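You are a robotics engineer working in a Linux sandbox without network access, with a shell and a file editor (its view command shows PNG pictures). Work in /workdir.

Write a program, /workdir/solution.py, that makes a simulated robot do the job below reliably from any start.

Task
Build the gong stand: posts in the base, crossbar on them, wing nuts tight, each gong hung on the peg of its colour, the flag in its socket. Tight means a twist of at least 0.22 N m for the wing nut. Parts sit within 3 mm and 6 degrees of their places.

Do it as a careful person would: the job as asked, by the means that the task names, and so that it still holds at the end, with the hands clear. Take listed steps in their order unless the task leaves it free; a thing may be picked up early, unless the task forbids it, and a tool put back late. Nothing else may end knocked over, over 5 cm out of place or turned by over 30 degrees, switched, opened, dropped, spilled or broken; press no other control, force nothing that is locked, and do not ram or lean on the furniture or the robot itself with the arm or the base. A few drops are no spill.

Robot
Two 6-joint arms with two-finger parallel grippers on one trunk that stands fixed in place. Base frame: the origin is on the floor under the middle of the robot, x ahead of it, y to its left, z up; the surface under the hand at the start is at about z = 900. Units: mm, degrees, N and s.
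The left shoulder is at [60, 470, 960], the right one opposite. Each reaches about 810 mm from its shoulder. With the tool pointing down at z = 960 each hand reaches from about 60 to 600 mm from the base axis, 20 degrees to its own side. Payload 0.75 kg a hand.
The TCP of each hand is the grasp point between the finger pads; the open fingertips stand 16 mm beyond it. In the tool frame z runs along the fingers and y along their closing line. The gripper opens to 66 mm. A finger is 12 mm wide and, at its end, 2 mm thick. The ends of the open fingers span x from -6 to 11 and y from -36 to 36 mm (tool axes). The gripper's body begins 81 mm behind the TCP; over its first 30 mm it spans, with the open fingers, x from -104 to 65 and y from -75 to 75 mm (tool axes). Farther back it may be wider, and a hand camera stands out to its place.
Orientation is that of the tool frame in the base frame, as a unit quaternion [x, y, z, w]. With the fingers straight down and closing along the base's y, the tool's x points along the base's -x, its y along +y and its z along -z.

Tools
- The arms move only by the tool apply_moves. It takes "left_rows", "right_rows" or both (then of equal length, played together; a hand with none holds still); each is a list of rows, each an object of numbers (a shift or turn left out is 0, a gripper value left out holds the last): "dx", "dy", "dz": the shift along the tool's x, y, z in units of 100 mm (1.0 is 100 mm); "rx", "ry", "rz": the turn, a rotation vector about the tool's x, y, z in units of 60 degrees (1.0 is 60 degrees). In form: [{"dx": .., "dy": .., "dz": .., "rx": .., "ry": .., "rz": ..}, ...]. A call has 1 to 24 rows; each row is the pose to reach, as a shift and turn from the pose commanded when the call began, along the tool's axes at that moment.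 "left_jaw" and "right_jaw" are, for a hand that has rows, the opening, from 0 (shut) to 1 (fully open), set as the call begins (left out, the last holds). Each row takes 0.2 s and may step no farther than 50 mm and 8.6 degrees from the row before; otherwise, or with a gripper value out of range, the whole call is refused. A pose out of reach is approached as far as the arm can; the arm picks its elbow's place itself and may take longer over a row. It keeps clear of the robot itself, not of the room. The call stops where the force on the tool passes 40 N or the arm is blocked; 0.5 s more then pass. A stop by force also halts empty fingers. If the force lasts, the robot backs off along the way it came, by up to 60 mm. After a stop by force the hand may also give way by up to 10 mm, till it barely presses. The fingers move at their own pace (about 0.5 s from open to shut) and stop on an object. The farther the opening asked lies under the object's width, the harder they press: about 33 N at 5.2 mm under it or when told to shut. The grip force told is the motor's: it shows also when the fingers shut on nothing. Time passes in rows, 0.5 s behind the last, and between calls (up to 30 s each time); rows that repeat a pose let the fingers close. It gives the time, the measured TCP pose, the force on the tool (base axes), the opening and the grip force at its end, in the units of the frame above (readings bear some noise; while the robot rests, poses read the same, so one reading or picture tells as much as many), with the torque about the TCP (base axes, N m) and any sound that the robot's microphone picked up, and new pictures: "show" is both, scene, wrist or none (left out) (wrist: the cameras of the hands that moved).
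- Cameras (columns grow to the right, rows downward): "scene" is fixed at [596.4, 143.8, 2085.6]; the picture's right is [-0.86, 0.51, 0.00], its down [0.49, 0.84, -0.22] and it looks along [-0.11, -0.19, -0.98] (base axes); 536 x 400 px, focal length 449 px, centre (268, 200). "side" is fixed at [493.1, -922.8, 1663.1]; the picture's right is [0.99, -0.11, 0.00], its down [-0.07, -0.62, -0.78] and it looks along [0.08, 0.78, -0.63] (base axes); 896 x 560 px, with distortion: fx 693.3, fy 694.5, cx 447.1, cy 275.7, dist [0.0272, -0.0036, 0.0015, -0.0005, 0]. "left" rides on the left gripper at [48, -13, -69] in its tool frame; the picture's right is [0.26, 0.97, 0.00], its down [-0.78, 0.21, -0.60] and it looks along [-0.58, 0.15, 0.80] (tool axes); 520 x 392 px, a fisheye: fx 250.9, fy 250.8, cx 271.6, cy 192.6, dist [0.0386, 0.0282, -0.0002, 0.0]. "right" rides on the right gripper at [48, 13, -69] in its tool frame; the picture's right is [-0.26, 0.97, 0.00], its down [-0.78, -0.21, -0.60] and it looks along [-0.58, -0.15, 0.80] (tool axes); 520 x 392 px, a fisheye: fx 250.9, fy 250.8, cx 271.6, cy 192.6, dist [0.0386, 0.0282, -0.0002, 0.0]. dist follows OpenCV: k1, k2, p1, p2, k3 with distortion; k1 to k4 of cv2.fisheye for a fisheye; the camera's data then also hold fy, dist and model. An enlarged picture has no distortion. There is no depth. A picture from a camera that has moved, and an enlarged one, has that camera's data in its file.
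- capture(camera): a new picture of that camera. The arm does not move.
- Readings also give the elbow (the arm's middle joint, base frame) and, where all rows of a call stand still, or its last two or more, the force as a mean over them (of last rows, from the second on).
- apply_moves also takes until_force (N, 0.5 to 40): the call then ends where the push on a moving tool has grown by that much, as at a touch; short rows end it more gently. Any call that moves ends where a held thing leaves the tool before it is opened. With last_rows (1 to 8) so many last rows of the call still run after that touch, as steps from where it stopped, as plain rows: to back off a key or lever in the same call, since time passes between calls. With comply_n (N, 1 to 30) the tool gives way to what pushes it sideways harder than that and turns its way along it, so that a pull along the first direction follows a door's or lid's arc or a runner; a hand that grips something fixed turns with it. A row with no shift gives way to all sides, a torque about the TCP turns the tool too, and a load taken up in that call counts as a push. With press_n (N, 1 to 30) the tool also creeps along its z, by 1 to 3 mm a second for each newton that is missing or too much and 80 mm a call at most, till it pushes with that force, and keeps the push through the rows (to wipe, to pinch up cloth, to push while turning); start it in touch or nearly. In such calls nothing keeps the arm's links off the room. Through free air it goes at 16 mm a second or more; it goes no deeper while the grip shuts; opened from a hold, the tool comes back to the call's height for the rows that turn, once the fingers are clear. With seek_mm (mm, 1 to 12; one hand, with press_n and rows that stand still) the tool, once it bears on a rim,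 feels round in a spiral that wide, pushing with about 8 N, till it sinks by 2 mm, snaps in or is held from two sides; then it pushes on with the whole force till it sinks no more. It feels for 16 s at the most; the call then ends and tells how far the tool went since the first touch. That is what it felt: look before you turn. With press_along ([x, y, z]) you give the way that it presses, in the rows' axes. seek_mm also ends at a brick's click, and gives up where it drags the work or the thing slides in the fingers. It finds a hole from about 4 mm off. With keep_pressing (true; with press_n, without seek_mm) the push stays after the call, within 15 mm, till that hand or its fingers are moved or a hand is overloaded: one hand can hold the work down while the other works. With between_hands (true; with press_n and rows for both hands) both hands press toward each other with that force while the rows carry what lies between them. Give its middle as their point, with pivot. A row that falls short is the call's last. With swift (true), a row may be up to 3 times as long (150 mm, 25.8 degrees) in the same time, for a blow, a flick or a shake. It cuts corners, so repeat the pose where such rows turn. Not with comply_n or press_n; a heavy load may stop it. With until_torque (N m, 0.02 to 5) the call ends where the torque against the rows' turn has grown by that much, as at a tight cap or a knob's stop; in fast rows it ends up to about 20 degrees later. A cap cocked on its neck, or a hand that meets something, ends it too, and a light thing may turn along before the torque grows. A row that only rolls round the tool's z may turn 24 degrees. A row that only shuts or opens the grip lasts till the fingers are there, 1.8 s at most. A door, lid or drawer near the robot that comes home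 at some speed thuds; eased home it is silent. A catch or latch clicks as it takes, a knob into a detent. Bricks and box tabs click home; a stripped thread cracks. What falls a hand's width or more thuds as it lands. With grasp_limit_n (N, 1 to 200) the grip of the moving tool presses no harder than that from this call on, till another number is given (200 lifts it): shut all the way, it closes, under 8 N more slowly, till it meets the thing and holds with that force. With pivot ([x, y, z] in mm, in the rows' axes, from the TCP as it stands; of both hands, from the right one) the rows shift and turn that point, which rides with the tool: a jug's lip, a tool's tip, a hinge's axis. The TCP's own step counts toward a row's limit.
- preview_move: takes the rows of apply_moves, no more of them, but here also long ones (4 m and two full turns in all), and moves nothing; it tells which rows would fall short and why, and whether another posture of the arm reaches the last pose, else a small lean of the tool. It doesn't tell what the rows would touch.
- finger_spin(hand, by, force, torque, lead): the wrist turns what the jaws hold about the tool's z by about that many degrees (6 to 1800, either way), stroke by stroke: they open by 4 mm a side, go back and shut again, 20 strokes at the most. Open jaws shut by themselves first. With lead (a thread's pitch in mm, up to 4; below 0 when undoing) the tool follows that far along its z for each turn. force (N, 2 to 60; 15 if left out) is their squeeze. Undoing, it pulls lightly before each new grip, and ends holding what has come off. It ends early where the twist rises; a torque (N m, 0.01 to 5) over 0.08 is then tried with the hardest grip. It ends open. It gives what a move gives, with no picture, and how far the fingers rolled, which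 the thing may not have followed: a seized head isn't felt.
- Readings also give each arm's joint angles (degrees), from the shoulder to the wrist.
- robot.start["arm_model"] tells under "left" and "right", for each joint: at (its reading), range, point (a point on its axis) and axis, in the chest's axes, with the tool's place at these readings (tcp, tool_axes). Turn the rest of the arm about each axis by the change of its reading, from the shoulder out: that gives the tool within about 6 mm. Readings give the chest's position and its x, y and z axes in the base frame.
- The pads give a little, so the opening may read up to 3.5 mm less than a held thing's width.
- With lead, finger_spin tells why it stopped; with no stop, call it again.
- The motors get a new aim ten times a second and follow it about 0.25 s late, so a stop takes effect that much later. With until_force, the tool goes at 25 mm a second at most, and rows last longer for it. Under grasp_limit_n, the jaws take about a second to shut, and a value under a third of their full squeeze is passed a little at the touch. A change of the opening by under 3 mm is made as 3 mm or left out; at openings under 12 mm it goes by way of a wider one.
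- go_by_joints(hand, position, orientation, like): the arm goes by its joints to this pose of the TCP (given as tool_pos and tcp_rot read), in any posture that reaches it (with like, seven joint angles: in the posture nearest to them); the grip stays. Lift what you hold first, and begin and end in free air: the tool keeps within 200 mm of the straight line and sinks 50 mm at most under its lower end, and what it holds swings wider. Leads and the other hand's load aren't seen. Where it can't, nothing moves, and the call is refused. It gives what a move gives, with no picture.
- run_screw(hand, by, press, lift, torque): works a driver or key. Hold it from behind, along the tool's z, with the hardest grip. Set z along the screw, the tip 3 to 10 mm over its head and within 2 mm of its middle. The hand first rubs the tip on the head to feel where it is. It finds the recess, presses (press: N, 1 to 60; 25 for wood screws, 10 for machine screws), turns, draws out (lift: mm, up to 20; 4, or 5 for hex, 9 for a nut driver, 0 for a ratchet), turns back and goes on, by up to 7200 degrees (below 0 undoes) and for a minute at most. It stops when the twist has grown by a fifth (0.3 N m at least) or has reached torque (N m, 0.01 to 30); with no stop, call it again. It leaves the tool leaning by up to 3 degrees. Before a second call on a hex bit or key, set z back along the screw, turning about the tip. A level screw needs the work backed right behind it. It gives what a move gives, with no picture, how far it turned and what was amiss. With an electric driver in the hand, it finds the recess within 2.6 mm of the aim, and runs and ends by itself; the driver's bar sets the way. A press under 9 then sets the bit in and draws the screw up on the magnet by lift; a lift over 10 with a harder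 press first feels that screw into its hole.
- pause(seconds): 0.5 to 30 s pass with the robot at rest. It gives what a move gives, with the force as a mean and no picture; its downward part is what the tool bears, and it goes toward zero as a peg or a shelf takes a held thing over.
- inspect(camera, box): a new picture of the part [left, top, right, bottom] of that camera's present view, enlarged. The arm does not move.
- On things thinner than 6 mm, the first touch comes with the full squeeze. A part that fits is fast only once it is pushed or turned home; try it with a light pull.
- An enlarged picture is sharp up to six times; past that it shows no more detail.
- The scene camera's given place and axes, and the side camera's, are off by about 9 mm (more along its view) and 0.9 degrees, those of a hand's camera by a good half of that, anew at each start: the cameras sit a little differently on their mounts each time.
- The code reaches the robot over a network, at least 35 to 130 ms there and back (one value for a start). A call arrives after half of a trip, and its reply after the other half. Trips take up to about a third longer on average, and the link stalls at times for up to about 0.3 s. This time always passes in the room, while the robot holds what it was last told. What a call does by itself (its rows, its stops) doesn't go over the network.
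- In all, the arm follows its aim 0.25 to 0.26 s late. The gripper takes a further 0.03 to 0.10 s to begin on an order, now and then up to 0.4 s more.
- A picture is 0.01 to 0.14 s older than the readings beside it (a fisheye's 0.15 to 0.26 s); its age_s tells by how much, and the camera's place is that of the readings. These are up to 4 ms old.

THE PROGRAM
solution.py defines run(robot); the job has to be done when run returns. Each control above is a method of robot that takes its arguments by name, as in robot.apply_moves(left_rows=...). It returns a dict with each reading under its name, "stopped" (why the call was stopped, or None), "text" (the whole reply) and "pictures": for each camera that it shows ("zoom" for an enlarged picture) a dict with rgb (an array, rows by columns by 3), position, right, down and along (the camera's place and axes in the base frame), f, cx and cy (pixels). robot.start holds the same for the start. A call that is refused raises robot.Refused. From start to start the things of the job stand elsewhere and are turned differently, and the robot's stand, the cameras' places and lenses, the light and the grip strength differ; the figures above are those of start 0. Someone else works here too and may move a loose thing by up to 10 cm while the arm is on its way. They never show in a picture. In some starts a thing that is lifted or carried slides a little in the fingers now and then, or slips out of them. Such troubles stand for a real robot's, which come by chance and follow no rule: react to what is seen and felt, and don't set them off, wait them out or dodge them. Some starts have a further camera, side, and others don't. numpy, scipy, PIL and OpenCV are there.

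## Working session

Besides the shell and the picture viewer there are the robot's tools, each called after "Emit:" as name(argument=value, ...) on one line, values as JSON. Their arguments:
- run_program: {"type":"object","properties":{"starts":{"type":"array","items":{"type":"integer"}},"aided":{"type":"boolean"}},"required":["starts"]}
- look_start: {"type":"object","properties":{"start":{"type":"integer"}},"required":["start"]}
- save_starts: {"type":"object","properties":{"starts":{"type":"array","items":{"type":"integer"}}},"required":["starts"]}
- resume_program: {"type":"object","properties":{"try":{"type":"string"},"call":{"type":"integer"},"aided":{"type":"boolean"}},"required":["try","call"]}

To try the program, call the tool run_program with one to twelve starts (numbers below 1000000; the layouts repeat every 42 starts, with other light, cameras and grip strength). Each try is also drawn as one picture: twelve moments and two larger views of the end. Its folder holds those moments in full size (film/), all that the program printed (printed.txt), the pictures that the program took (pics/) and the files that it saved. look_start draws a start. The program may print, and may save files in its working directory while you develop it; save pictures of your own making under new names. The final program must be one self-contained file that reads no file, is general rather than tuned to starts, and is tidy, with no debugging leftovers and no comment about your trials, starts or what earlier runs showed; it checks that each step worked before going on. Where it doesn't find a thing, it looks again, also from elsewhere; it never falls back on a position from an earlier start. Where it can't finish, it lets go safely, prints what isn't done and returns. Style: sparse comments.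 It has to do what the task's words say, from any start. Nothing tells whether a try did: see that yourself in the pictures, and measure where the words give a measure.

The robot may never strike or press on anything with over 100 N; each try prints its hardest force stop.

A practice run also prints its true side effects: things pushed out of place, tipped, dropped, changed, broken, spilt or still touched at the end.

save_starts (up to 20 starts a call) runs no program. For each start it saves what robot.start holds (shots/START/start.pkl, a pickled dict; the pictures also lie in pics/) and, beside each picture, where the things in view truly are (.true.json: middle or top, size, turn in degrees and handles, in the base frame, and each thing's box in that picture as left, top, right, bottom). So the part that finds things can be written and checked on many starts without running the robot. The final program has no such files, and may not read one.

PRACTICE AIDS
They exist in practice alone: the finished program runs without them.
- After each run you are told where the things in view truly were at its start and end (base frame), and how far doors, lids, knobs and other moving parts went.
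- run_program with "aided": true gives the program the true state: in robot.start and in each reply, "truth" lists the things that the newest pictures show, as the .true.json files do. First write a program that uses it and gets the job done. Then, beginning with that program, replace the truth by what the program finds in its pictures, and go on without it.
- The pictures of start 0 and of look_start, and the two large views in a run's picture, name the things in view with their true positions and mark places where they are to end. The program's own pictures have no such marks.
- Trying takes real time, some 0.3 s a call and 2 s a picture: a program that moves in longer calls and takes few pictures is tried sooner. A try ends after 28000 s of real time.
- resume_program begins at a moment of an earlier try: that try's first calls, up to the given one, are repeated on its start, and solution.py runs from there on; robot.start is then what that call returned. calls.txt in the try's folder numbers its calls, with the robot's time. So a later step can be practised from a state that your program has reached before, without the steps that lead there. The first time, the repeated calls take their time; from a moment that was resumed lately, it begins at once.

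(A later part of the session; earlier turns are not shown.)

```bash
cd /workdir/src; cat s40_arm.py s45_kinds.py
```

```text
# ---------------------------------------------------------------- moving an arm

DOWN = np.diag([-1.0, 1, -1])
OPEN = 66
STRAIGHT = 9
# Degrees that each joint gives way: per metre of lever to elbow, wrist and tool, per litre of load, and by friction
SAG = np.array([(0, 1, 0, 0, 0, 0), (0, 1.1, 1.1, 0, 0, 0), (0, .8, .85, 2.1, 1.5, 0)])
LOAD_SAG = np.array([0, 7.5, 8, 24, 13, 0])
FRICTION = np.array([(.25, .14, .19, .1, .07, .18), (0, .45, .28, .15, .3, 0)])


def eased(count):
    t = np.arange(1, count + 1) / count
    return t * t * (3 - 2 * t)


def joint_path(a, b, count):
    return a + eased(count)[:, None] * (b - a)


def legs(a, b):
    """The stretches of the way between two postures; the wrist passes through its straight in one of its own."""
    corners, bend = [a, b], np.sign(b[4]) * np.eye(6)[4]
    if abs(a[4]) < STRAIGHT:
        corners.insert(1, a + bend * (14 - a @ bend))
    elif a[4] * b[4] < 0:
        middle = a + (b - a) * a[4] / (a[4] - b[4])
        corners[1:1] = middle - 14 * bend, middle + 14 * bend
    return list(zip(corners, corners[1:]))


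class Arm:
    def __init__(self, world, name):
        start, beliefs = world.robot.start, world.beliefs
        self.world, self.name, self.side = world, name, 1 if name == "left" else -1
        self.chain = Chain(start["arm_model"][name])
        chest = pose(start["chest position"], Rotation.from_matrix(np.transpose(start["chest axes"])).as_matrix())
        self.stand = chest @ pose(self.chain.shoulder)
        self.foot = Frame(beliefs, self.stand, (6, 6, 3, .6, .6, .6))
        self.joints = Joints(beliefs, self.chain, self.foot)
        self.tool = Frame(beliefs, np.eye(4), 6 * [.1], self.joints)
        mount = inv(tool_reading(start, name)) @ View(start["pictures"][name]).told
        self.camera = Frame(beliefs, mount, (5, 5, 6, .4, .4, .4), self.tool)
        self.take_readings(start)
        self.aim, self.way, self.bias = self.q, np.zeros(6), np.zeros(6)
        self.held = self.grip = None

    @property
    def q(self):
        return self.joints.read

    @property
    def W(self):
        return self.tool.W

    def take_readings(self, reply):
        chain, name = self.chain, self.name
        angles = np.array(reply[name + "_joint angles"])[chain.USED] * chain.sign + chain.zero
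        q = chain.nearest(inv(self.stand) @ tool_reading(reply, name), angles)
        change = np.abs(q - self.q).sum()
        keep = np.exp(-change / 150)
        self.tool.T = twist(keep * untwist(self.tool.T, 0 * Z), 0 * Z)
        self.tool.fade(keep)
        self.joints.read = q
        self.joints.nudge(0)
        self.tool.loosen(np.sqrt(1.003 + .04 * min(change, 3) - keep ** 2) * np.array([.4, .4, .4, .15, .15, .15]))
        self.reply, self.width = reply, reply[name + "_width"]
        self.wrench = np.r_[reply[name + "_wrist_force"], reply[name + "_wrist_torque"]]

    def solve(self, W):
        """Joint readings in both wrist postures for true tool poses, and how well the arm is placed there."""
        both, spare = self.chain.solve(inv(self.foot.W) @ W @ inv(self.tool.T))
        both = both - self.joints.offset
        room = np.minimum(both - self.chain.low, self.chain.high - both).min(-1)
        return both, np.minimum.reduce(np.broadcast_arrays(
            room - 4, np.abs(both[..., 4]) - 14, spare[..., None] - 7, self.fold_gap(both)))

    def nearest(self, W, like):
        offset = self.joints.offset
        return self.chain.nearest(inv(self.foot.W) @ W @ inv(self.tool.T), like + offset) - offset

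    def fold_gap(self, q):
        """The gap between the hand's outer parts and its own forearm."""
        back = -(turns(2, -q[..., 5]) @ turns(1, -q[..., 4]))[..., 2]
        parts = np.array([(-85, 0, 85), (0, 62, 110), (0, -62, 110)])
        along = np.maximum(back @ parts.T, 0)
        return (np.sqrt((parts ** 2).sum(1) - along ** 2) - (62, 50, 50)).min(-1)

    def poses(self, q):
        """True poses of the tool and of the forearm."""
        elbow, _, axes, T = self.chain.links(q + self.joints.offset)
        forearm = T.copy()
        forearm[..., :3, :3], forearm[..., :3, 3] = axes, elbow
        return self.foot.W @ T @ self.tool.T, self.foot.W @ forearm

    def boxes(self, q=None, width=None):
        tool, forearm = self.poses(self.q if q is None else q)
        return placed_boxes(hand_boxes(self.width if width is None else width), tool) + placed_boxes(FOREARM, forearm)

    def load(self):
        """The room that the held thing needs in case it has slid, and where it sits on the tool."""
        if not self.held:
            return None
        points, inside = self.held.kind.points, inv(self.W) @ self.held.W
        return Cloud(points, .1 * np.maximum(np.linalg.norm(at(inside, points), axis=1) - 30, 0)), inside

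    def gaps(self, q, boxes, width, load=None):
        tool, forearm = self.poses(q)
        gaps = np.minimum(hand_cloud(round(width)).gaps(tool, boxes), FOREARM_CLOUD.gaps(forearm, boxes))
        return gaps if load is None else np.minimum(gaps, load[0].gaps(tool @ load[1], boxes))

    def lag(self, q, way):
        """How far the aim has to lie from the joints, against their sag and friction."""
        (axes, points), (elbow, wrist, _, T) = self.chain.axes(q), self.chain.links(q)
        levers = np.array([(np.cross(p - points, -Z) * axes).sum(1) / 1000 for p in (elbow, wrist, T[:3, 3])])
        sag = (levers * SAG).sum(0) + levers[2] * LOAD_SAG * (self.held.kind.volume if self.held else 0)
        return way * (FRICTION[0] + FRICTION[1] * np.abs(sag)) - sag + self.bias

    def send(self, aims, jaw=None, **how):
        """Plays rows to these joint aims; tells why it stopped, if it did."""
        if jaw is not None:
            how[self.name + "_jaw"] = float(np.clip(jaw / OPEN, 0, 1))
        todo, stride = list(aims), 3 if how.get("swift") else 1
        while todo:
            rows, origin, last = [], inv(self.chain.tool(self.aim)), np.eye(4)
            while todo and len(rows) < 24:
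                T = origin @ self.chain.tool(todo[0])
                step = inv(last) @ T
                if norm(step[:3, 3]) > 48 * stride or norm(rotvec(step[:3, :3])) > 8.3 * stride:
                    todo.insert(0, (self.aim + todo[0]) / 2)
                    continue
                values = np.r_[T[:3, 3] / 100, rotvec(T[:3, :3]) / 60]
                rows.append(dict(zip(("dx", "dy", "dz", "rx", "ry", "rz"), values.tolist())))
                self.aim, last = todo.pop(0), T
            stopped = self.review(self.world.act("apply_moves", **{self.name + "_rows": rows}, **how))
            if stopped:
                return stopped
        return None

    def review(self, reply):
        """After a move that ended early, the aim is where the arm is; gives the reason."""
        stopped = reply["stopped"] or np.abs(self.aim - self.q).max() > 9 and "it fell short"
        if stopped:
            self.bias = np.zeros(6)
            self.aim = self.q + self.lag(self.q, 0)
        for arm in self.world.arms:
            if arm.held and arm.width < max(arm.grip.width - 4, arm.grip.width / 3):
                raise Slipped(arm)
        return stopped

    def play(self, path, touching=False, **how):
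        """Follows joint readings, one a row. In free air it learns from what it misses by."""
        aims, last = [], self.q
        for q in path:
            self.way, last = np.clip(self.way + (q - last) / .15, -1, 1), q
            aims.append(q + self.lag(q, self.way))
        stopped = self.send(aims, **how)
        miss = path[-1] - self.q
        if not touching and not stopped and np.abs(miss).max() < 2.5:
            self.bias = np.clip(self.bias + .5 * miss, -1.2, 1.2)
        return stopped

    def path_through(self, poses, like=None):
        path = [self.q if like is None else like]
        for W in poses:
            path.append(self.nearest(W, path[-1]))
        path = np.array(path)
        if ((path[1:] < self.chain.low + 1).any() or (path[1:] > self.chain.high - 1).any()
                or path[1:, 2].min() < 9 or np.abs(np.diff(path, axis=0)).max() > 30):
            raise NoWay("the way is out of the %s arm's reach" % self.name)
        return path[1:]

    def line(self, W, step=12.0, start=None, **how):
        start = self.W if start is None else start
        d = untwist(W @ inv(start), start[:3, 3])
        count = int(max(norm(d[:3]) / step, 2.5 * norm(d[3:]) / step)) + 2
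        return self.play(self.path_through([between(start, W, t) for t in eased(count)]), **how)

    def settle(self, W, within=.6, point=(0, 0, 0), loose=None, tries=8):
        """Corrects till a point of the tool is where the pose puts it; along the loose way less is asked."""
        for _ in range(tries):
            miss = at(W, point) - at(self.W, point)
            if loose is not None:
                miss -= .7 * loose * (miss @ loose)
            if norm(miss) < within and norm(rotvec(W[:3, :3] @ self.W[:3, :3].T)) < .8:
                return True
            self.line(W)
        return False

    def set_jaw(self, opening, **how):
        self.send([self.aim] * 4, opening, **how)

    def route(self, goal):
        """Joint postures to pass through, found by trying by-ways; what is carried stays over the bench if it can."""
        boxes, ends = self.world.boxes(self), np.array([self.q, goal])
        tools, load = self.poses(ends)[0], self.load()
        tight = self.gaps(ends, boxes, self.width, load)
        inland = min(30, *self.world.inland(tools[:, :3, 3])) if load else None

        def free(a, b, attempt):
            path = np.vstack([np.linspace(p, q, int(np.abs(q - p) @ (1, 1, .8, .4, .4, .3) / 1.8) + 3)[1:]
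                              for p, q in legs(a, b)])
            tips, widen = self.poses(path)[0][:, :3, 3], .12 / (1 + attempt / 100)
            need = np.min([gap - 1.5 + widen * np.abs(path - end) @ (6, 6, 5, 2, 2, 1) for gap, end in zip(tight, ends)], 0)
            if load and self.world.inland(tips).min() < inland - 15 - attempt / 2:
                return False
            return bool(tips[:, 0].min() > min(170, self.W[0, 3] - 5) and self.fold_gap(path).min() > -4
                        and (self.gaps(path, boxes, self.width, load) > np.minimum(need, 12)).all())

        if free(self.q, goal, 0):
            return [goal]
        trees = [[self.q]], [[goal]]
        for attempt in range(500):
            if attempt % 4 == 3:
                k = RNG.integers(2)
                via = self.nearest(shifted(backed(tools[k], RNG.uniform(0, 90)), RNG.uniform(0, 70) * Z), ends[k])
            else:
                via = self.q + RNG.choice([0, .5, 1, RNG.random()]) * (goal - self.q)
                via += min(.3 + attempt / 30, 3) * (RNG.normal(size=6) * (10, 7, 9, 12, 12, 12) - (0, 10, 4, 0, 0, 0))
            via = np.clip(via, np.maximum(self.chain.low + 5, (-120, -60, 20, -180, -180, -180)), self.chain.high - 5)
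            if abs(via[4]) < 15 or self.gaps(via, boxes, self.width, load)[0] < 10:
                continue
            found = []
            for tree in trees:
                ways = sorted(tree[1:], key=lambda way: norm(way[-1] - via))[:2]
                found.append(next((way + [via] for way in tree[:1] + ways if free(way[-1], via, attempt)), None))
                tree += [found[-1]] if found[-1] else []
            if all(found):
                return found[0][1:] + found[1][-2::-1]
        raise NoWay("no free way for the %s arm" % self.name)

    def travel(self, goal):
        """Rows can't tell the wrist's two postures apart, so the arm changes between them by its joints."""
        def follow():
            stopped = path and self.play(path)
            if stopped:
                raise NoWay("the %s arm was held up: %s" % (self.name, stopped))
            path.clear()

        corners, path = [self.q] + self.route(goal), []
        for a, b in itertools.chain(*map(legs, corners, corners[1:])):
            if a[4] * np.sign(b[4]) < STRAIGHT:
                follow()
                self.go_by_joints(b)
            else:
                size = np.abs(b - a)
                path += list(joint_path(a, b, int(max(size[:3].sum() * 1.3, size[3:].sum() * .9) / (5 if self.held else 7)) + 3))
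        follow()

    def go_by_joints(self, q):
        aim = q + self.lag(q, 0)
        T = self.stand @ self.chain.tool(aim)
        reply = self.world.act("go_by_joints", hand=self.name, position=T[:3, 3].tolist(),
                               orientation=Rotation.from_matrix(T[:3, :3]).as_quat().tolist(),
                               like=np.insert((aim - self.chain.zero) * self.chain.sign, 2, 0).tolist())
        self.aim = aim
        stopped = self.review(reply)
        if stopped:
            raise NoWay("the %s arm was held up: %s" % (self.name, stopped))
# ---------------------------------------------------------------- kinds of things and their grips

Grip = collections.namedtuple("Grip", "T width cost yields skims", defaults=(0.0, 5.0, False))
PLAY = 12


def grips_about(point, closing, ahead, width, leans, cost=0.0, depth=11.0, yields=5.0):
    """Tool poses that pinch a point, from the way ahead leaned about the closing line."""
    grips = []
    for lean, flip in itertools.product(leans, (1, -1)):
        R = frame(rot(closing, lean) @ ahead, flip * closing)
        grips.append(Grip(pose(point - R @ (4.5, 0, depth), R), width, cost, yields))
    return grips


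def skimming_grips(point, closing, down, width, beyond, cost):
    """Grips for a thing that lies flat: the fingertips go only so far beyond the point."""
    grips = []
    for lean in range(-45, 46, 15):
        corner = np.abs(rot(Z, lean)[0]) @ (2, 4.9, 0)
        grips += grips_about(point + (beyond - corner) * down, closing, down, width, [lean], cost + abs(lean) / 5, 14)
    return [grip._replace(skims=True) for grip in grips]


class Kind:
    """Its looks, its room, its grips and the ways it can rest, each as a turn about its x axis."""

    def __init__(self, shape, boxes, grips=(), rests=(0,), paint="odd", rolls=False, tint=0):
        self.shape, self.boxes, self.paint, self.rolls, self.tint = shape, boxes, paint, rolls, tint
        self.points = skin(boxes, 6 if max(half.max() for _, half in boxes) < 80 else 10)
        self.cloud = Cloud(self.points, 0)
        self.centre = (self.points.min(0) + self.points.max(0)) / 2
        self.grips = [g for g in grips if hand_cloud(round(g.width + 6)).gaps(g.T, boxes)[0] > 0
                      and hand_cloud(round(g.width + PLAY)).gaps(backed(g.T, 52), boxes)[0] > 13]
        self.size, self.volume = norm(np.ptp(self.points, axis=0)), sum(8e-6 * half.prod() for _, half in boxes)
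        turned = [pose(-R @ self.centre, R) for R in turns(0, np.array(rests))]
        self.rests = [shifted(T, -Z * at(T, self.points)[:, 2].min()) for T in turned]

    def apart(self, points, W):
        """How far points lie outside the thing in a pose."""
        return np.min([box_distance(at(inv(W @ T), points), half) for T, half in self.boxes], 0).max()


def post_kind():
    grips = []
    for closing in (X, Y):
        for z, cost in ((45, 4), (65, 0), (85, 1), (102, 3)):
            grips += grips_about(z * Z, closing, -Z, 16, range(-135, 136, 15), cost, 9)
        for z, side in itertools.product((65, 90), (1, -1)):
            grips += skimming_grips(z * Z, closing, side * np.cross(Z, closing), 16, 6.5, 10)
    return Kind(post_shape(), [box((-8, 8), (-8, 8), (0, 112)), box((-3, 3), (-3, 3), (112, 138))], grips,
                (90, 0))


def bar_kind():
    boxes, grips = [box((-150, 150), (-9, 9), (0, 14)), box((-8, 8), (-8, 8), (14, 27.5))], []
    for x in PEGS:
        boxes += [box((x - 6.5, x + 6.5), (-20, -9), (.5, 13.5)), box((x - 4, x + 4), (-35, -20), (3, 11))]
    for x in (8, -33.5, 47):
        grips += grips_about(np.array([x, 0, 7.5]), Y, -Z, 18, range(-40, 41, 10), abs(x) / 4, 12.5)
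        grips += grips_about(np.array([x, 0, 5.8]), Y, -Z, 18, range(-20, 21, 10), abs(x) / 4 - 8, 12.5)
    for x in (-33.5, 19, 47):
        for ahead in (Y, -Y):
            grips += grips_about(np.array([x, 0, 7]), Z, ahead, 14, range(-45, 46, 15), abs(x) / 8, 10)
    return Kind(bar_shape(), boxes, grips, (0, -90))


def nut_kind():
    boxes = [box((-8.5, 8.5), (-8.5, 8.5), (0, 12)), box((-17.5, 17.5), (-2, 2), (6, 22.5))]
    grips = [grip for roll, depth in itertools.product((0, -12, 12, -24, 24), (10, 13)) for grip in
             grips_about(18 * Z, rot(Z, roll) @ X, -Z, 35, range(-150, 151, 15), abs(roll) + 4 * (depth - 10), depth)]
    for ahead, roll, skew_ in itertools.product((Y, -Y), (0, -18, 18), (0, -18, 18)):
        R, cost = rot(X, roll) @ rot(Y, skew_), 30 + abs(roll) + abs(skew_)
        grips += grips_about(11.5 * Z, R @ Z, R @ ahead, 23 + abs(skew_) / 3, range(-45, 46, 15), cost, 13.5, 19)
    for roll in (0, -20, 20):
        grips += grips_about(7 * Z, rot(Z, roll) @ Y, -Z, 17, range(-135, 136, 15), 12 + abs(roll), 12)
    return Kind(nut_shape(), boxes, grips, (90, 0, 180), rolls=True)


def gong_kind(colour):
    w = GONG_WIDTH[colour]
    top = w + 33
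    boxes = [box((-w / 2, w / 2), (-2, 2), (0, w)), box((-10, 10), (-2, 2), (w, top))]
    across = [*range(-135, -44, 15), *range(45, 136, 15)]
    grips = (grips_about((top - 7) * Z, X, -Z, 20, range(-90, 91, 15), 0)
             + grips_about((w + 8) * Z, X, -Z, 20, across, 1)
             + grips_about((top - 12) * Z, X, -Z, 20, across, 30, 15)
             + grips_about(w / 2 * Z, X, -Z, w, across, 1))
    for down in (Y, -Y):
        grips += skimming_grips(.6 * w * Z, X, down, w, 1.1, 40) + skimming_grips((w + 9) * Z, X, down, 20, 1.1, 43)
    for z, cost in ((w / 2, 40), (w + 3, 43), (top - 6, 43)):
        grips += grips_about(z * Z, Y, -Z, 4, range(0, 360, 15), cost, 11, 3)
    return Kind(gong_shape(colour), boxes, grips, (90,), tint=COLOURS.index(colour))


def flag_kind():
    boxes = [box((-6, 6), (-6, 6), (0, 44)), box((-2, 2), (-2, 2), (44, 75)), box((2, 20), (-1, 1), (50, 75)),
             box((20, 36), (-1, 1), (56, 68))]
    grips = []
    for turn in range(0, 180, 15):
        grips += grips_about(32 * Z, rot(Z, turn) @ X, -Z, 12, range(-105, 106, 15))
    for turn in (-9, 0, 9, 171, 180, 189):
        grips += skimming_grips(30 * Z, rot(Z, turn) @ X, rot(Z, turn) @ Y, 12, 4, 10)
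    return Kind(flag_shape(), boxes, grips, (90, -90), rolls=True)


def base_kind():
    boxes = [box((-150, 150), (-40, 40), (0, 8))] + [box((x - 14, x + 14), (-14, 14), (8, 34)) for x in (-SPAN, SPAN)]
    return Kind(base_shape(), boxes, paint="dark")


def holder_kind(sx, sy, sz):
    return Kind(holder_shape(sx, sy, sz), [box((-sx / 2, sx / 2), (-sy / 2, sy / 2), (0, sz))], paint="wood")


Place = collections.namedtuple("Place", "parent T tips within")


class Thing(Frame):
    def __init__(self, beliefs, name, kind):
        super().__init__(beliefs, pose(R=rot(Z, -90)), 6 * [0])
        self.name, self.kind, self.found, self.mounted = name, kind, False, False
        self.home = self.place = None

    @property
    def centre(self):
        return at(self.W, self.kind.centre)

    @property
    def boxes(self):
        return placed_boxes(self.kind.boxes, self.W)

    def in_place(self):
        parent, T, tips, within = self.place
        return np.linalg.norm(at(self.W, tips) - at(parent.W @ T, tips), axis=1).max() < within
```

```bash
cd /workdir/src; cat s50_scene.py s55_survey.py
```

```text
# ---------------------------------------------------------------- the robot's room and its cameras

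def solid_shape(boxes):
    s = Shape()
    for T, half in boxes:
        s.solid(at(T, box_points(*zip(-half, half))))
    return s


HAND_SHAPE, FOREARM_SHAPE = solid_shape(HAND), solid_shape(FOREARM)
OWN_HAND_SHAPE = solid_shape(HAND[:4])


class World:
    def __init__(self, robot):
        self.robot, self.beliefs = robot, Beliefs()
        self.left, self.right = self.arms = Arm(self, "left"), Arm(self, "right")
        self.whole = {name: View(picture) for name, picture in robot.start["pictures"].items()}
        self.cameras = {"scene": Frame(self.beliefs, self.whole["scene"].told, (7, 7, 12, .6, .6, .6)),
                        "left": self.left.camera, "right": self.right.camera}
        self.table, self.clutter, self.things, self.rim, self.pegs, self.tight = 900.0, [], [], None, {}, []
        self.first, post, nut = None, post_kind(), nut_kind()
        self.base, self.bar, self.flag = (self.add(*row) for row in (
            ("base", base_kind()), ("crossbar", bar_kind()), ("flag", flag_kind())))
        self.gong_holder = self.add("gong holder", holder_kind(180, 130, 16))
        self.post_holder = self.add("post holder", holder_kind(150, 45, 24))
        self.posts, self.nuts = [self.add("post", post) for _ in "ab"], [self.add("wing nut", nut) for _ in "ab"]
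        self.gongs = {colour: self.add(colour + " gong", gong_kind(colour)) for colour in COLOURS}

    def add(self, name, kind):
        self.things.append(Thing(self.beliefs, name, kind))
        return self.things[-1]

    def other(self, arm):
        return self.right if arm is self.left else self.left

    def act(self, control, **arguments):
        try:
            reply = getattr(self.robot, control)(**arguments)
        except self.robot.Refused as why:
            raise Trouble("%s was refused: %s" % (control, why))
        for arm in self.arms:
            arm.take_readings(reply)
        return reply

    def lay(self, thing):
        """Takes in that a thing rests level on what is under it, unless it looks otherwise or may be propped up."""
        W, centre, loose = thing.W, thing.centre, bool(thing.kind.grips)
        props = self.props([other for other in self.things if other.rides_on(thing)]) if loose else []
        floor = max([self.table] + [T[2, 3] + half[2] for T, half in props if T[2, 3] < centre[2]
                                    and (np.abs(at(inv(T), centre)) < half)[:2].all()])
        rest = max(thing.kind.rests, key=lambda T: T[2, :3] @ W[2, :3])
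        spot = flat_pose(*centre[:2], floor, yaw_of(W[:3, 0]))
        if thing.kind.cloud.gaps(shifted(spot @ rest, 2 * Z), props)[0] < 1.5:
            return False
        sigmas = (99, 99, .5, 3, 14, 99) if thing.kind.rolls else (99, 99, .1, .05, .05, 99)
        return self.beliefs.tell(Marker(thing, inv(rest)), None, spot, sigmas, 25 if loose else np.inf)

    def landing(self, high, low, short):
        """The point so much short of where a line down to the bench first meets something known."""
        line = np.linspace(high, low, 100)
        met = np.any([box_distance(at(inv(T), line), half) < 0 for T, half in self.props()], 0)
        return line[met.argmax() if met.any() else -1] + short * unit(high - low)

    def cluttered(self, spot):
        return any(box_distance(at(inv(T), spot), half) < 1 for T, half in self.clutter)

    def inland(self, points):
        """How far points lie within the part of the bench that is worked on."""
        return -(points[..., :2] @ self.rim[:, :2].T + self.rim[:, 2]).max(-1)

    def jostle(self):
        """After a touch the stand may have shifted, and what isn't tight yet may have wobbled."""
        self.base.loosen((.4, .4, 0, 0, 0, .15))
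        play = .2 if len(self.tight) == 2 else 1
        for post in self.posts:
            if post.mounted:
                post.loosen(play * np.array([.1, .1, .1, .5, .3, .3]))
        if self.bar.mounted:
            self.bar.loosen(play * np.array([.7, 1.2, .2, 1.5, .1, .3]))
            for post, x in zip(self.posts, (-SPAN, SPAN)):
                self.beliefs.tell(Marker(self.bar, pose((x, 0, 0))), post,
                                  pose(at(post.W, SHOULDER * Z), self.bar.W[:3, :3]), (.6, .6, 1, 99, 99, 99))

    def props(self, without=()):
        """The arms' feet and all things that are in no hand."""
        boxes = [box((-90, 90), (-90, 90), (-100, 50), arm.stand) for arm in self.arms]
        for thing in self.things:
            if (thing.found or thing.mounted) and thing not in without and all(thing is not arm.held for arm in self.arms):
                boxes += thing.boxes
        return boxes

    def fixed_boxes(self, without=()):
        return [box((-500, 1500), (-1500, 1500), (self.table - 500, self.table))] + self.clutter + self.props(without)

    def boxes(self, arm, without=()):
        other = self.other(arm)
        boxes = self.fixed_boxes(without) + other.boxes()
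        return boxes + other.held.boxes if other.held and other.held not in (arm.held, *without) else boxes

    def screens(self, camera, without=()):
        """All that may hide something from a camera."""
        placed = [(thing.kind.shape, thing.W) for thing in self.things if thing.found and thing not in without]
        for arm in self.arms:
            tool, forearm = arm.poses(arm.q)
            if arm.tool not in without:
                placed += fingers_at(tool, arm.width)
            placed += [(OWN_HAND_SHAPE, tool)] if camera == arm.name else [(HAND_SHAPE, tool), (FOREARM_SHAPE, forearm)]
        return placed

    def blank(self, camera):
        """The camera's whole view as it stands now, to project with."""
        view = copy.copy(self.whole[camera])
        view.T = self.cameras[camera].W
        return view

    def picture(self, camera, points=None, margin=10.0):
        """A new picture, enlarged round the points; None where they are out of sight."""
        view = self.blank(camera)
        if points is None:
            return View(self.robot.capture(camera=camera)["pictures"][camera], view.T)
        uv = view.pixels(points)
        seen = view.inside(uv) & ((points - view.T[:3, 3]) @ view.T[:3, 2] > 20)
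        if not seen.any():
            return None
        size = np.array([view.width, view.height])
        shape = np.ones(2) if view.dist is not None else size / size[0]
        half = (np.ptp(uv[seen], axis=0) / 2 + margin * view.scale(points[seen].mean(0))) / shape
        if view.dist is not None and half.max() > 150:
            return self.picture(camera)
        half = np.clip(half.max(), size[0] / 12, (size / shape).min() / 2 - 1) * shape
        middle = np.clip((uv[seen].min(0) + uv[seen].max(0)) / 2, half, size - half - 1)
        reply = self.robot.inspect(camera=camera, box=np.r_[middle - half, middle + half].round(1).tolist())
        return View(reply["pictures"]["zoom"], view.T)

    def observe(self, view, camera, thing, *fellows, slack=(1.0, 1.0), least=.45):
        """Fits a thing in a picture and learns from it: True, False where it isn't there, None if out of sight."""
        eye, hand = self.cameras[camera], next((arm for arm in self.arms if arm.tool is thing), None)
        view.T, others = eye.W, self.screens(camera, (thing, *fellows))
        placed = fingers_at(hand.W, hand.width) if hand else [(t.kind.shape, t.W) for t in (thing, *fellows)]
        line = Outline(view, placed, others, 0 * Z)
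        if line.weight.sum() < 16:
            return None
        pivot = line.points.mean(0)
        extra = np.repeat(slack, 3)
        fit = Fit(view, placed, 1.5 * self.beliefs.spread(thing, eye, pivot) + np.diag(extra ** 2), pivot, others)
        self.note(view, camera, thing, placed, others, fit)
        # Few edges, or edges found far off, may well be chance.
        if fit.quality < least + 1.5 / line.weight.sum() + .005 * fit.d @ fit.prior @ fit.d:
            return False if line.weight.sum() > 24 else None
        rows, values = fit.measurement(view)
        noise = np.eye(len(rows)) + bool(fellows) * (rows * extra ** 2) @ rows.T
        if not self.beliefs.learn(thing, eye, pivot, rows, values, noise, 25):
            thing.loosen(6 * [.3] if hand else 1.5 * extra, pose(pivot))
            for arm in self.arms:
                if eye.rides_on(arm.tool) != thing.rides_on(arm.tool):
                    arm.tool.loosen(extra * np.repeat((1.5, .4), 3))
            return self.beliefs.learn(thing, eye, pivot, rows, values, noise, 40)
        return True

    def note(self, *_):
        pass

    def look(self, camera, things, points=None, margin=10.0, slacks=((1, 1), (3, 3))):
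        """Observes things in one new picture, searching wider for those that aren't found at once."""
        if points is None:
            points = np.vstack([at(thing.W, thing.kind.points) for thing in things])
        view = self.picture(camera, points, margin)
        verdicts = dict.fromkeys(things, view and False)
        for slack, thing in itertools.product(slacks, things):
            if verdicts[thing] is False:
                verdicts[thing] = self.observe(view, camera, thing, slack=slack)
        return list(verdicts.values())

    def sight(self, thing, cameras):
        """Whether one of the cameras finds a thing near where it is believed."""
        return any([self.look(camera, [thing], margin=16, slacks=((1, 1), (3, 4), (6, 8)))[0] for camera in cameras])

    def report(self, *_):
        pass
# ---------------------------------------------------------------- finding things from above

AREA = (150, 820), (-660, 600)


def top_view(world, camera):
    """The bench at a pixel to the millimetre, pieced together from enlarged pictures and turned to look straight down."""
    (x0, x1), (y0, y1) = AREA
    whole = world.picture(camera)
    x, y = np.meshgrid(np.arange(x0, x1), np.arange(y1, y0, -1))
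    ground = np.dstack([x, y, np.full(x.shape, world.table)])
    uv = whole.pixels(ground)
    coarse, known = whole.sample(uv), whole.inside(uv, 0)
    total, weights = .01 * coarse, np.full(x.shape + (1,), .01, np.float32)
    size = np.array([whole.width, whole.height])
    tile = size * np.clip(whole.scale(ground.mean((0, 1))) * .85, 1 / 6, 1)
    low, high = uv[known].min(0), uv[known].max(0)
    corners = [np.linspace(a, max(a, b - t), int((b - a) / (.93 * t)) + 1) for a, b, t in zip(low, high, tile)]
    for corner in itertools.product(*corners) if camera == "scene" else ():
        corner = np.minimum(corner, size - tile - 1)
        if ((uv > corner) & (uv < corner + tile)).all(-1)[:, 50:-70].sum() < 2000:
            continue
        reply = world.robot.inspect(camera=camera, box=np.r_[corner, corner + tile].round(1).tolist())
        view = View(reply["pictures"]["zoom"], whole.T)
        spot = view.pixels(ground)
        weight = np.clip(np.minimum(spot, (view.width, view.height) - spot - 1).min(-1), 0, 30)[..., None]
        fine, shown = view.sample(spot, view.rgb.astype(np.float32)), weight[..., 0] > 0
        total += weight * fine * np.median((coarse[shown] + 1) / (fine[shown] + 1), 0)
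        weights += weight
    eye = whole.T[:3, 3]
    return View(dict(rgb=np.clip(total / weights, 1, 255) * known[..., None], f=eye[2] - world.table, position=eye,
                     cx=eye[0] - x0 + .5, cy=y1 - eye[1] + .5, right=X, down=-Y, along=-Z))


def disc(width):
    return cv2.getStructuringElement(cv2.MORPH_ELLIPSE, (width, width))


def painted(size, hulls):
    mask = np.zeros(size, np.uint8)
    for uv in hulls:
        cv2.fillConvexPoly(mask, cv2.convexHull(np.clip(uv, -5000, 5000).round().astype(np.int32)), 1)
    return mask


def tinted(image, tint):
    """How much nearer each pixel's hue is to one of the tints than to any other, or to wood."""
    hues = unit(image + 4)
    gaps = [np.linalg.norm(hues - hue, axis=2) for hue in unit([*TINTS, WOOD])]
    own = gaps.pop(tint)
    return np.clip(.5 + (np.min(gaps, 0) - own) / .12, 0, 1).astype(np.float32)


def strips(mask, step=8):
    """Rectangles (left, right, top, bottom) that cover a mask, closely on its left side."""
    found = []
    for top in range(0, len(mask), step):
        ends = np.flatnonzero(np.diff(np.r_[0, mask[top:top + step].any(0), 0]))
        for left, right in ends.reshape(-1, 2):
            rows = top + np.flatnonzero(mask[top:top + step, left:right].any(1))
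            old = next((r for r in found if r[3] == rows[0] and abs(r[4] - left) < 3 and abs(r[1] - right) < 40), None)
            if old:
                old[:4] = min(old[0], left), max(old[1], right), old[2], rows[-1] + 1
            else:
                found.append([left, right, rows[0], rows[-1] + 1, left])
    return [r[:4] for r in found]


class Survey:
    """What stands out from the bench's own colour in a view from above."""

    def __init__(self, world, camera="scene"):
        self.world, self.camera, self.picture = world, camera, top_view(world, camera)
        self.mount, self.screens = inv(world.cameras[camera].W) @ self.picture.T, world.screens(camera)
        image = self.picture.image + 1
        steep = np.linalg.norm([cv2.Sobel(np.log(image + 20), cv2.CV_32F, *d, scale=1 / 8) for d in ((1, 0), (0, 1))],
                               axis=0).max(2)
        grey = image.mean(2)
        plain = (cv2.blur(steep, (7, 7)) < .008) & (grey > .75 * np.percentile(grey[grey > 1.5], 90))
        v, u = np.indices(grey.shape, np.float32) / 500
        terms = np.dstack([u ** i * v ** j for i in range(3) for j in range(3 - i)])
        ratio = image / np.median(image[plain], 0)
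        for slack in (.15, .1, .06):
            bare = plain & (np.abs(ratio - 1).max(2) < slack)
            few = bare[::5, ::5]
            ratio = image / np.maximum(terms @ np.linalg.lstsq(terms[::5, ::5][few], image[::5, ::5][few], None)[0], 30)
        self.ratio, self.steep, level = ratio, steep, ratio.mean(2)
        bare = cv2.morphologyEx(bare.astype(np.uint8), cv2.MORPH_OPEN, np.ones((21, 21)))
        self.bench = painted(grey.shape, [np.argwhere(bare)[:, ::-1]]) if bare.any() else bare
        self.paints = {"odd": self.oddness(ratio), "dark": (.65 - ratio.max(2)) / .15,
                       "wood": (ratio[..., 0] - ratio[..., 2]) / level / .2 - 1}
        self.fresh = self.change(world.first) if world.first and camera == "scene" else 1

    def change(self, earlier):
        """Counts in full what has changed since an earlier survey, and the rest in part."""
        ahead = self.view.T[:3, 3] + 1000 * self.view.rays()
        old = earlier.view.sample(earlier.view.pixels(ahead), earlier.ratio.astype(np.float32))
        step = np.abs(cv2.blur(np.log((self.ratio + .2) / (old + .2)), (5, 5))).max(2)
        return np.clip(cv2.morphologyEx(step, cv2.MORPH_CLOSE, disc(11)) / .12, .35, 1)

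    def oddness(self, ratio):
        level = ratio.mean(2)
        return np.max([np.abs(level - 1) / .2 - .9, np.ptp(ratio, axis=2) / level / .07 - .7, self.steep / .03 - .5], 0)

    @property
    def view(self):
        self.picture.T = self.world.cameras[self.camera].W @ self.mount
        return self.picture

    def ground(self, uv, height=0.0):
        """The spot on the bench under what a pixel shows at that height."""
        view, table = self.view, self.world.table
        eye, ray = view.T[:3, 3], view.T[:3, :3] @ np.r_[(uv - view.centre) / view.focal, 1]
        return np.r_[(eye + ray * (table + height - eye[2]) / ray[2])[:2], table]

    def covered(self, placed):
        return painted(self.bench.shape, [self.view.pixels(at(T, hull)) for shape, T in placed for hull in shape.hulls])

    def likeness(self, thing, others, unknown=.25, narrowest=11):
        """How much each pixel looks like the thing, on the bench or on the base or a holder."""
        world = self.world
        like = np.where(cv2.dilate(self.covered(others), disc(5)) >= self.bench, unknown, self.paints[thing.kind.paint])
        for low in (world.base, world.gong_holder, world.post_holder) if thing.kind.grips else ():
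            plate, *raised = (self.view.pixels(at(low.W, hull)) for hull in low.kind.shape.hulls)
            above = painted(like.shape, raised) | self.covered([row for row in others if row[0] is not low.kind.shape])
            top = cv2.erode(painted(like.shape, [plate]), disc(9)) > cv2.dilate(above, disc(5))
            if low.found and top.any():
                odd = self.oddness(self.ratio / np.median(self.ratio[top], 0)).astype(np.float32) - .5
                like[top] = np.minimum(cv2.morphologyEx(odd, cv2.MORPH_OPEN, disc(narrowest)), .8)[top]
        return (np.clip(like, 0, 1) * self.fresh).astype(np.float32)

    def spots(self, thing, last):
        """Places where something new of the thing's colour shows, the likeliest first."""
        like = self.likeness(thing, self.screens, 0, 3) ** 2 * tinted(100 * self.ratio, thing.kind.tint)
        like = cv2.morphologyEx(like, cv2.MORPH_OPEN, np.ones((3, 3)))
        mass, found = cv2.GaussianBlur(like, (0, 0), 4) + cv2.GaussianBlur(like, (0, 0), 12), []
        for v, u in np.argwhere((mass >= cv2.dilate(mass, disc(int(thing.kind.size) | 1))) & (mass > .2)):
            spot = self.world.landing(self.ground(np.array([u, v]), 170) + 170 * Z, self.ground(np.array([u, v])), 12)
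            found.append((norm((spot - last)[:2]) / 400 + .4 * self.world.cluttered(spot) - min(mass[v, u], .7), spot))
        return [spot for rank, spot in sorted(found, key=COST) if rank < .1]

    def patches(self, thing, others, last):
        """Spots where the thing's silhouette matches, the likeliest first, each with the resting poses that do so."""
        kind = thing.kind
        cell, step = int(np.clip(kind.size / 60, 2, 4)), int(np.clip(900 / kind.size, 3, 15))
        like = cv2.resize(self.likeness(thing, others), None, fx=1 / cell, fy=1 / cell, interpolation=cv2.INTER_AREA)
        poses, half = [pose(R=rot(Z, a)) @ rest for rest in kind.rests for a in range(0, 360, step)], kind.size / 2 + 16
        scores = []
        for T in poses:
            body = painted(2 * [2 * int(half / cell) + 1],
                           [at(T, hull)[:, :2] * (1, -1) / cell + int(half / cell) for hull in kind.shape.hulls])
            rim = cv2.dilate(body, disc(2 * (13 // cell) + 1)) - cv2.dilate(body, disc(2 * (4 // cell) + 1))
            score = cv2.filter2D(like, -1, body / body.sum() - rim / rim.sum(), borderType=cv2.BORDER_REPLICATE)
            scores.append(score.astype(np.float16))
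        scores = np.array(scores)
        best, found = scores.max(0).astype(np.float32), []
        for v, u in np.argwhere((best >= cv2.dilate(best, disc(19))) & (best > max(.2, .4 * best.max()))):
            near = scores[:, max(v - 2, 0):v + 3, max(u - 2, 0):u + 3].reshape(len(poses), -1).max(1)
            spot = self.ground((np.array([u, v]) + .5) * cell - .5, 6)
            rank = best[v, u] - .15 * self.world.cluttered(spot) - (0 if last is None else norm((spot - last)[:2]) / 1500)
            found.append((-rank, [(near[k], shifted(poses[k], spot)) for k in np.argsort(-near)[:int(3000 / kind.size) + 10]]))
        return [rows for _, rows in sorted(found, key=COST)[:int(1000 / kind.size) + 1]], step

    def guesses(self, thing, body, others, last):
        """Poses of the thing with the quality of their edges' fit, the best first."""
        (patches, step), kind, found = self.patches(thing, others, last), thing.kind, []
        shifts = box_points(*2 * [range(-10, 11, 2)], [0], [0], [0], [-step / 3, 0, step / 3])
        props = self.world.props()
        for rows in patches:
            if found and max(map(COST, found)) > .55:
                break
            eye, spot = self.view.T[:3, 3], at(rows[0][1], kind.centre)
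            around = spot + box_points(*2 * [np.linspace(-.5, .5, 9) * (kind.size + 30)], [0])
            marked, screens = [], [(shape, T) for shape, T in others if shape.hides(at(inv(T), eye), at(inv(T), around), 5).any()]
            for score, W in rows:
                pivot = at(W, kind.centre)
                if kind.grips:
                    raised = [shifted(W, up * (eye - pivot) / (eye - pivot)[2]) for up in (0, 8, 16, 24)]
                    W = raised[np.argmax(kind.cloud.gaps(raised, props) > -3.5)]
                line = Outline(self.view, [(shape, W @ T) for shape, T in body], screens, pivot)
                if line.weight.sum() > 14:
                    marks = line.scores(shifts, 2)
                    marked.append((-marks.max() - score / 3, twist(shifts[marks.argmax()], pivot) @ W))
            distinct = []
            for _, W in sorted(marked, key=COST):
                if len(distinct) < 3 and all(np.abs(untwist(W @ inv(V), V[:3, 3])).max() > 12 for V in distinct):
                    distinct.append(W)
            for W in distinct:
                pivot, tilt = at(W, kind.centre), 6 if kind.grips else 1
                fit = Fit(self.view, [(shape, W @ T) for shape, T in body], np.diag([3, 3, 6, tilt, tilt, 4]) ** 2, pivot, screens)
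                W = twist(fit.d, pivot) @ W
                found.append((fit.quality - 1.5 / max(fit.support, 1) + min(kind.cloud.gaps(W, props)[0] + 2, 0) / 10, W))
        return sorted(found, key=COST, reverse=True)

    def find(self, thing, last=None):
        """Looks for a thing with all that rides on it, and believes it where a closer picture agrees."""
        world, before = self.world, thing.W
        riders = [other for other in world.things if other.found and other.rides_on(thing) and other is not thing]
        body = [(other.kind.shape, inv(before) @ other.W) for other in [thing] + riders]
        for other in [thing] + riders:
            other.found = False
        guesses = self.guesses(thing, body, world.screens(self.camera), last)
        for rider in riders:
            rider.found = True
        twins = [other for other in world.things if other.found and other.kind is thing.kind]
        for quality, W in guesses[:4]:
            centre, tilt = at(W, thing.kind.centre), 10 if thing.kind.grips else 1
            if quality < .3 or any(norm(centre - twin.centre) < 14 for twin in twins):
                continue
            if not thing.kind.grips and W[:3, 0] @ before[:3, 0] < 0:
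                W = W @ pose(R=rot(Z, 180))
            thing.put(W, (2, 2, 6, tilt, tilt, 2), world.cameras[self.camera], pose(centre))
            thing.attach(None)
            world.lay(thing)
            if world.look(self.camera, [thing], slacks=[(1, 1)])[0]:
                thing.found = True
                return True
        thing.T, thing.parent = before, None
        return False

    def match_colours(self, patches):
        """The colour of each of six patches, given as solids, no colour twice."""
        seen = [self.ratio[painted(self.bench.shape, [self.view.pixels(points)]) > 0] for points in patches]
        hues = unit(TINTS)
        misses = [np.percentile(np.linalg.norm(unit(pixels)[:, None] - hues, axis=2), 20, axis=0) for pixels in seen]
        return [COLOURS[k] for k in linear_sum_assignment(np.square(misses))[1]]

    def outline(self):
        rim = cv2.convexHull(cv2.findNonZero(self.bench))[:, 0]
        return half_spaces(np.array([self.ground(uv)[:2] for uv in rim]))

    def clutter(self):
        """Boxes round all else on the bench, in storeys that stay within its silhouette; what is broad may be tall."""
        world, view = self.world, self.view
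        own, bench = cv2.dilate(self.covered(world.screens(self.camera)), disc(25)), cv2.erode(self.bench, disc(9))
        odd = ((self.paints["odd"] > .6) & (own == 0) & (bench > 0)).astype(np.uint8)
        odd = cv2.morphologyEx(cv2.morphologyEx(odd, cv2.MORPH_CLOSE, disc(9)), cv2.MORPH_OPEN, disc(5))
        broad, maybe = cv2.dilate(cv2.morphologyEx(odd, cv2.MORPH_OPEN, disc(91)), disc(9)), odd | own | 1 - bench
        boxes, floors = [], (0, 25, 62, 110, 170)
        for low, high in zip(floors, floors[1:]):
            zoom = view.focal[0] / (view.focal[0] - low)
            lift = np.c_[zoom * np.eye(2), (1 - zoom) * view.centre]
            odd = odd & cv2.warpAffine(maybe, lift, odd.shape[::-1], flags=cv2.WARP_INVERSE_MAP, borderValue=1)
            for left, right, top, bottom in strips(odd if high < 100 else cv2.dilate(odd & broad, disc(int(high / 9)))):
                a, b = self.ground((left, bottom)), self.ground((right, top))
                boxes.append(box((a[0], b[0]), (a[1], b[1]), (world.table, world.table + high)))
        return boxes
```

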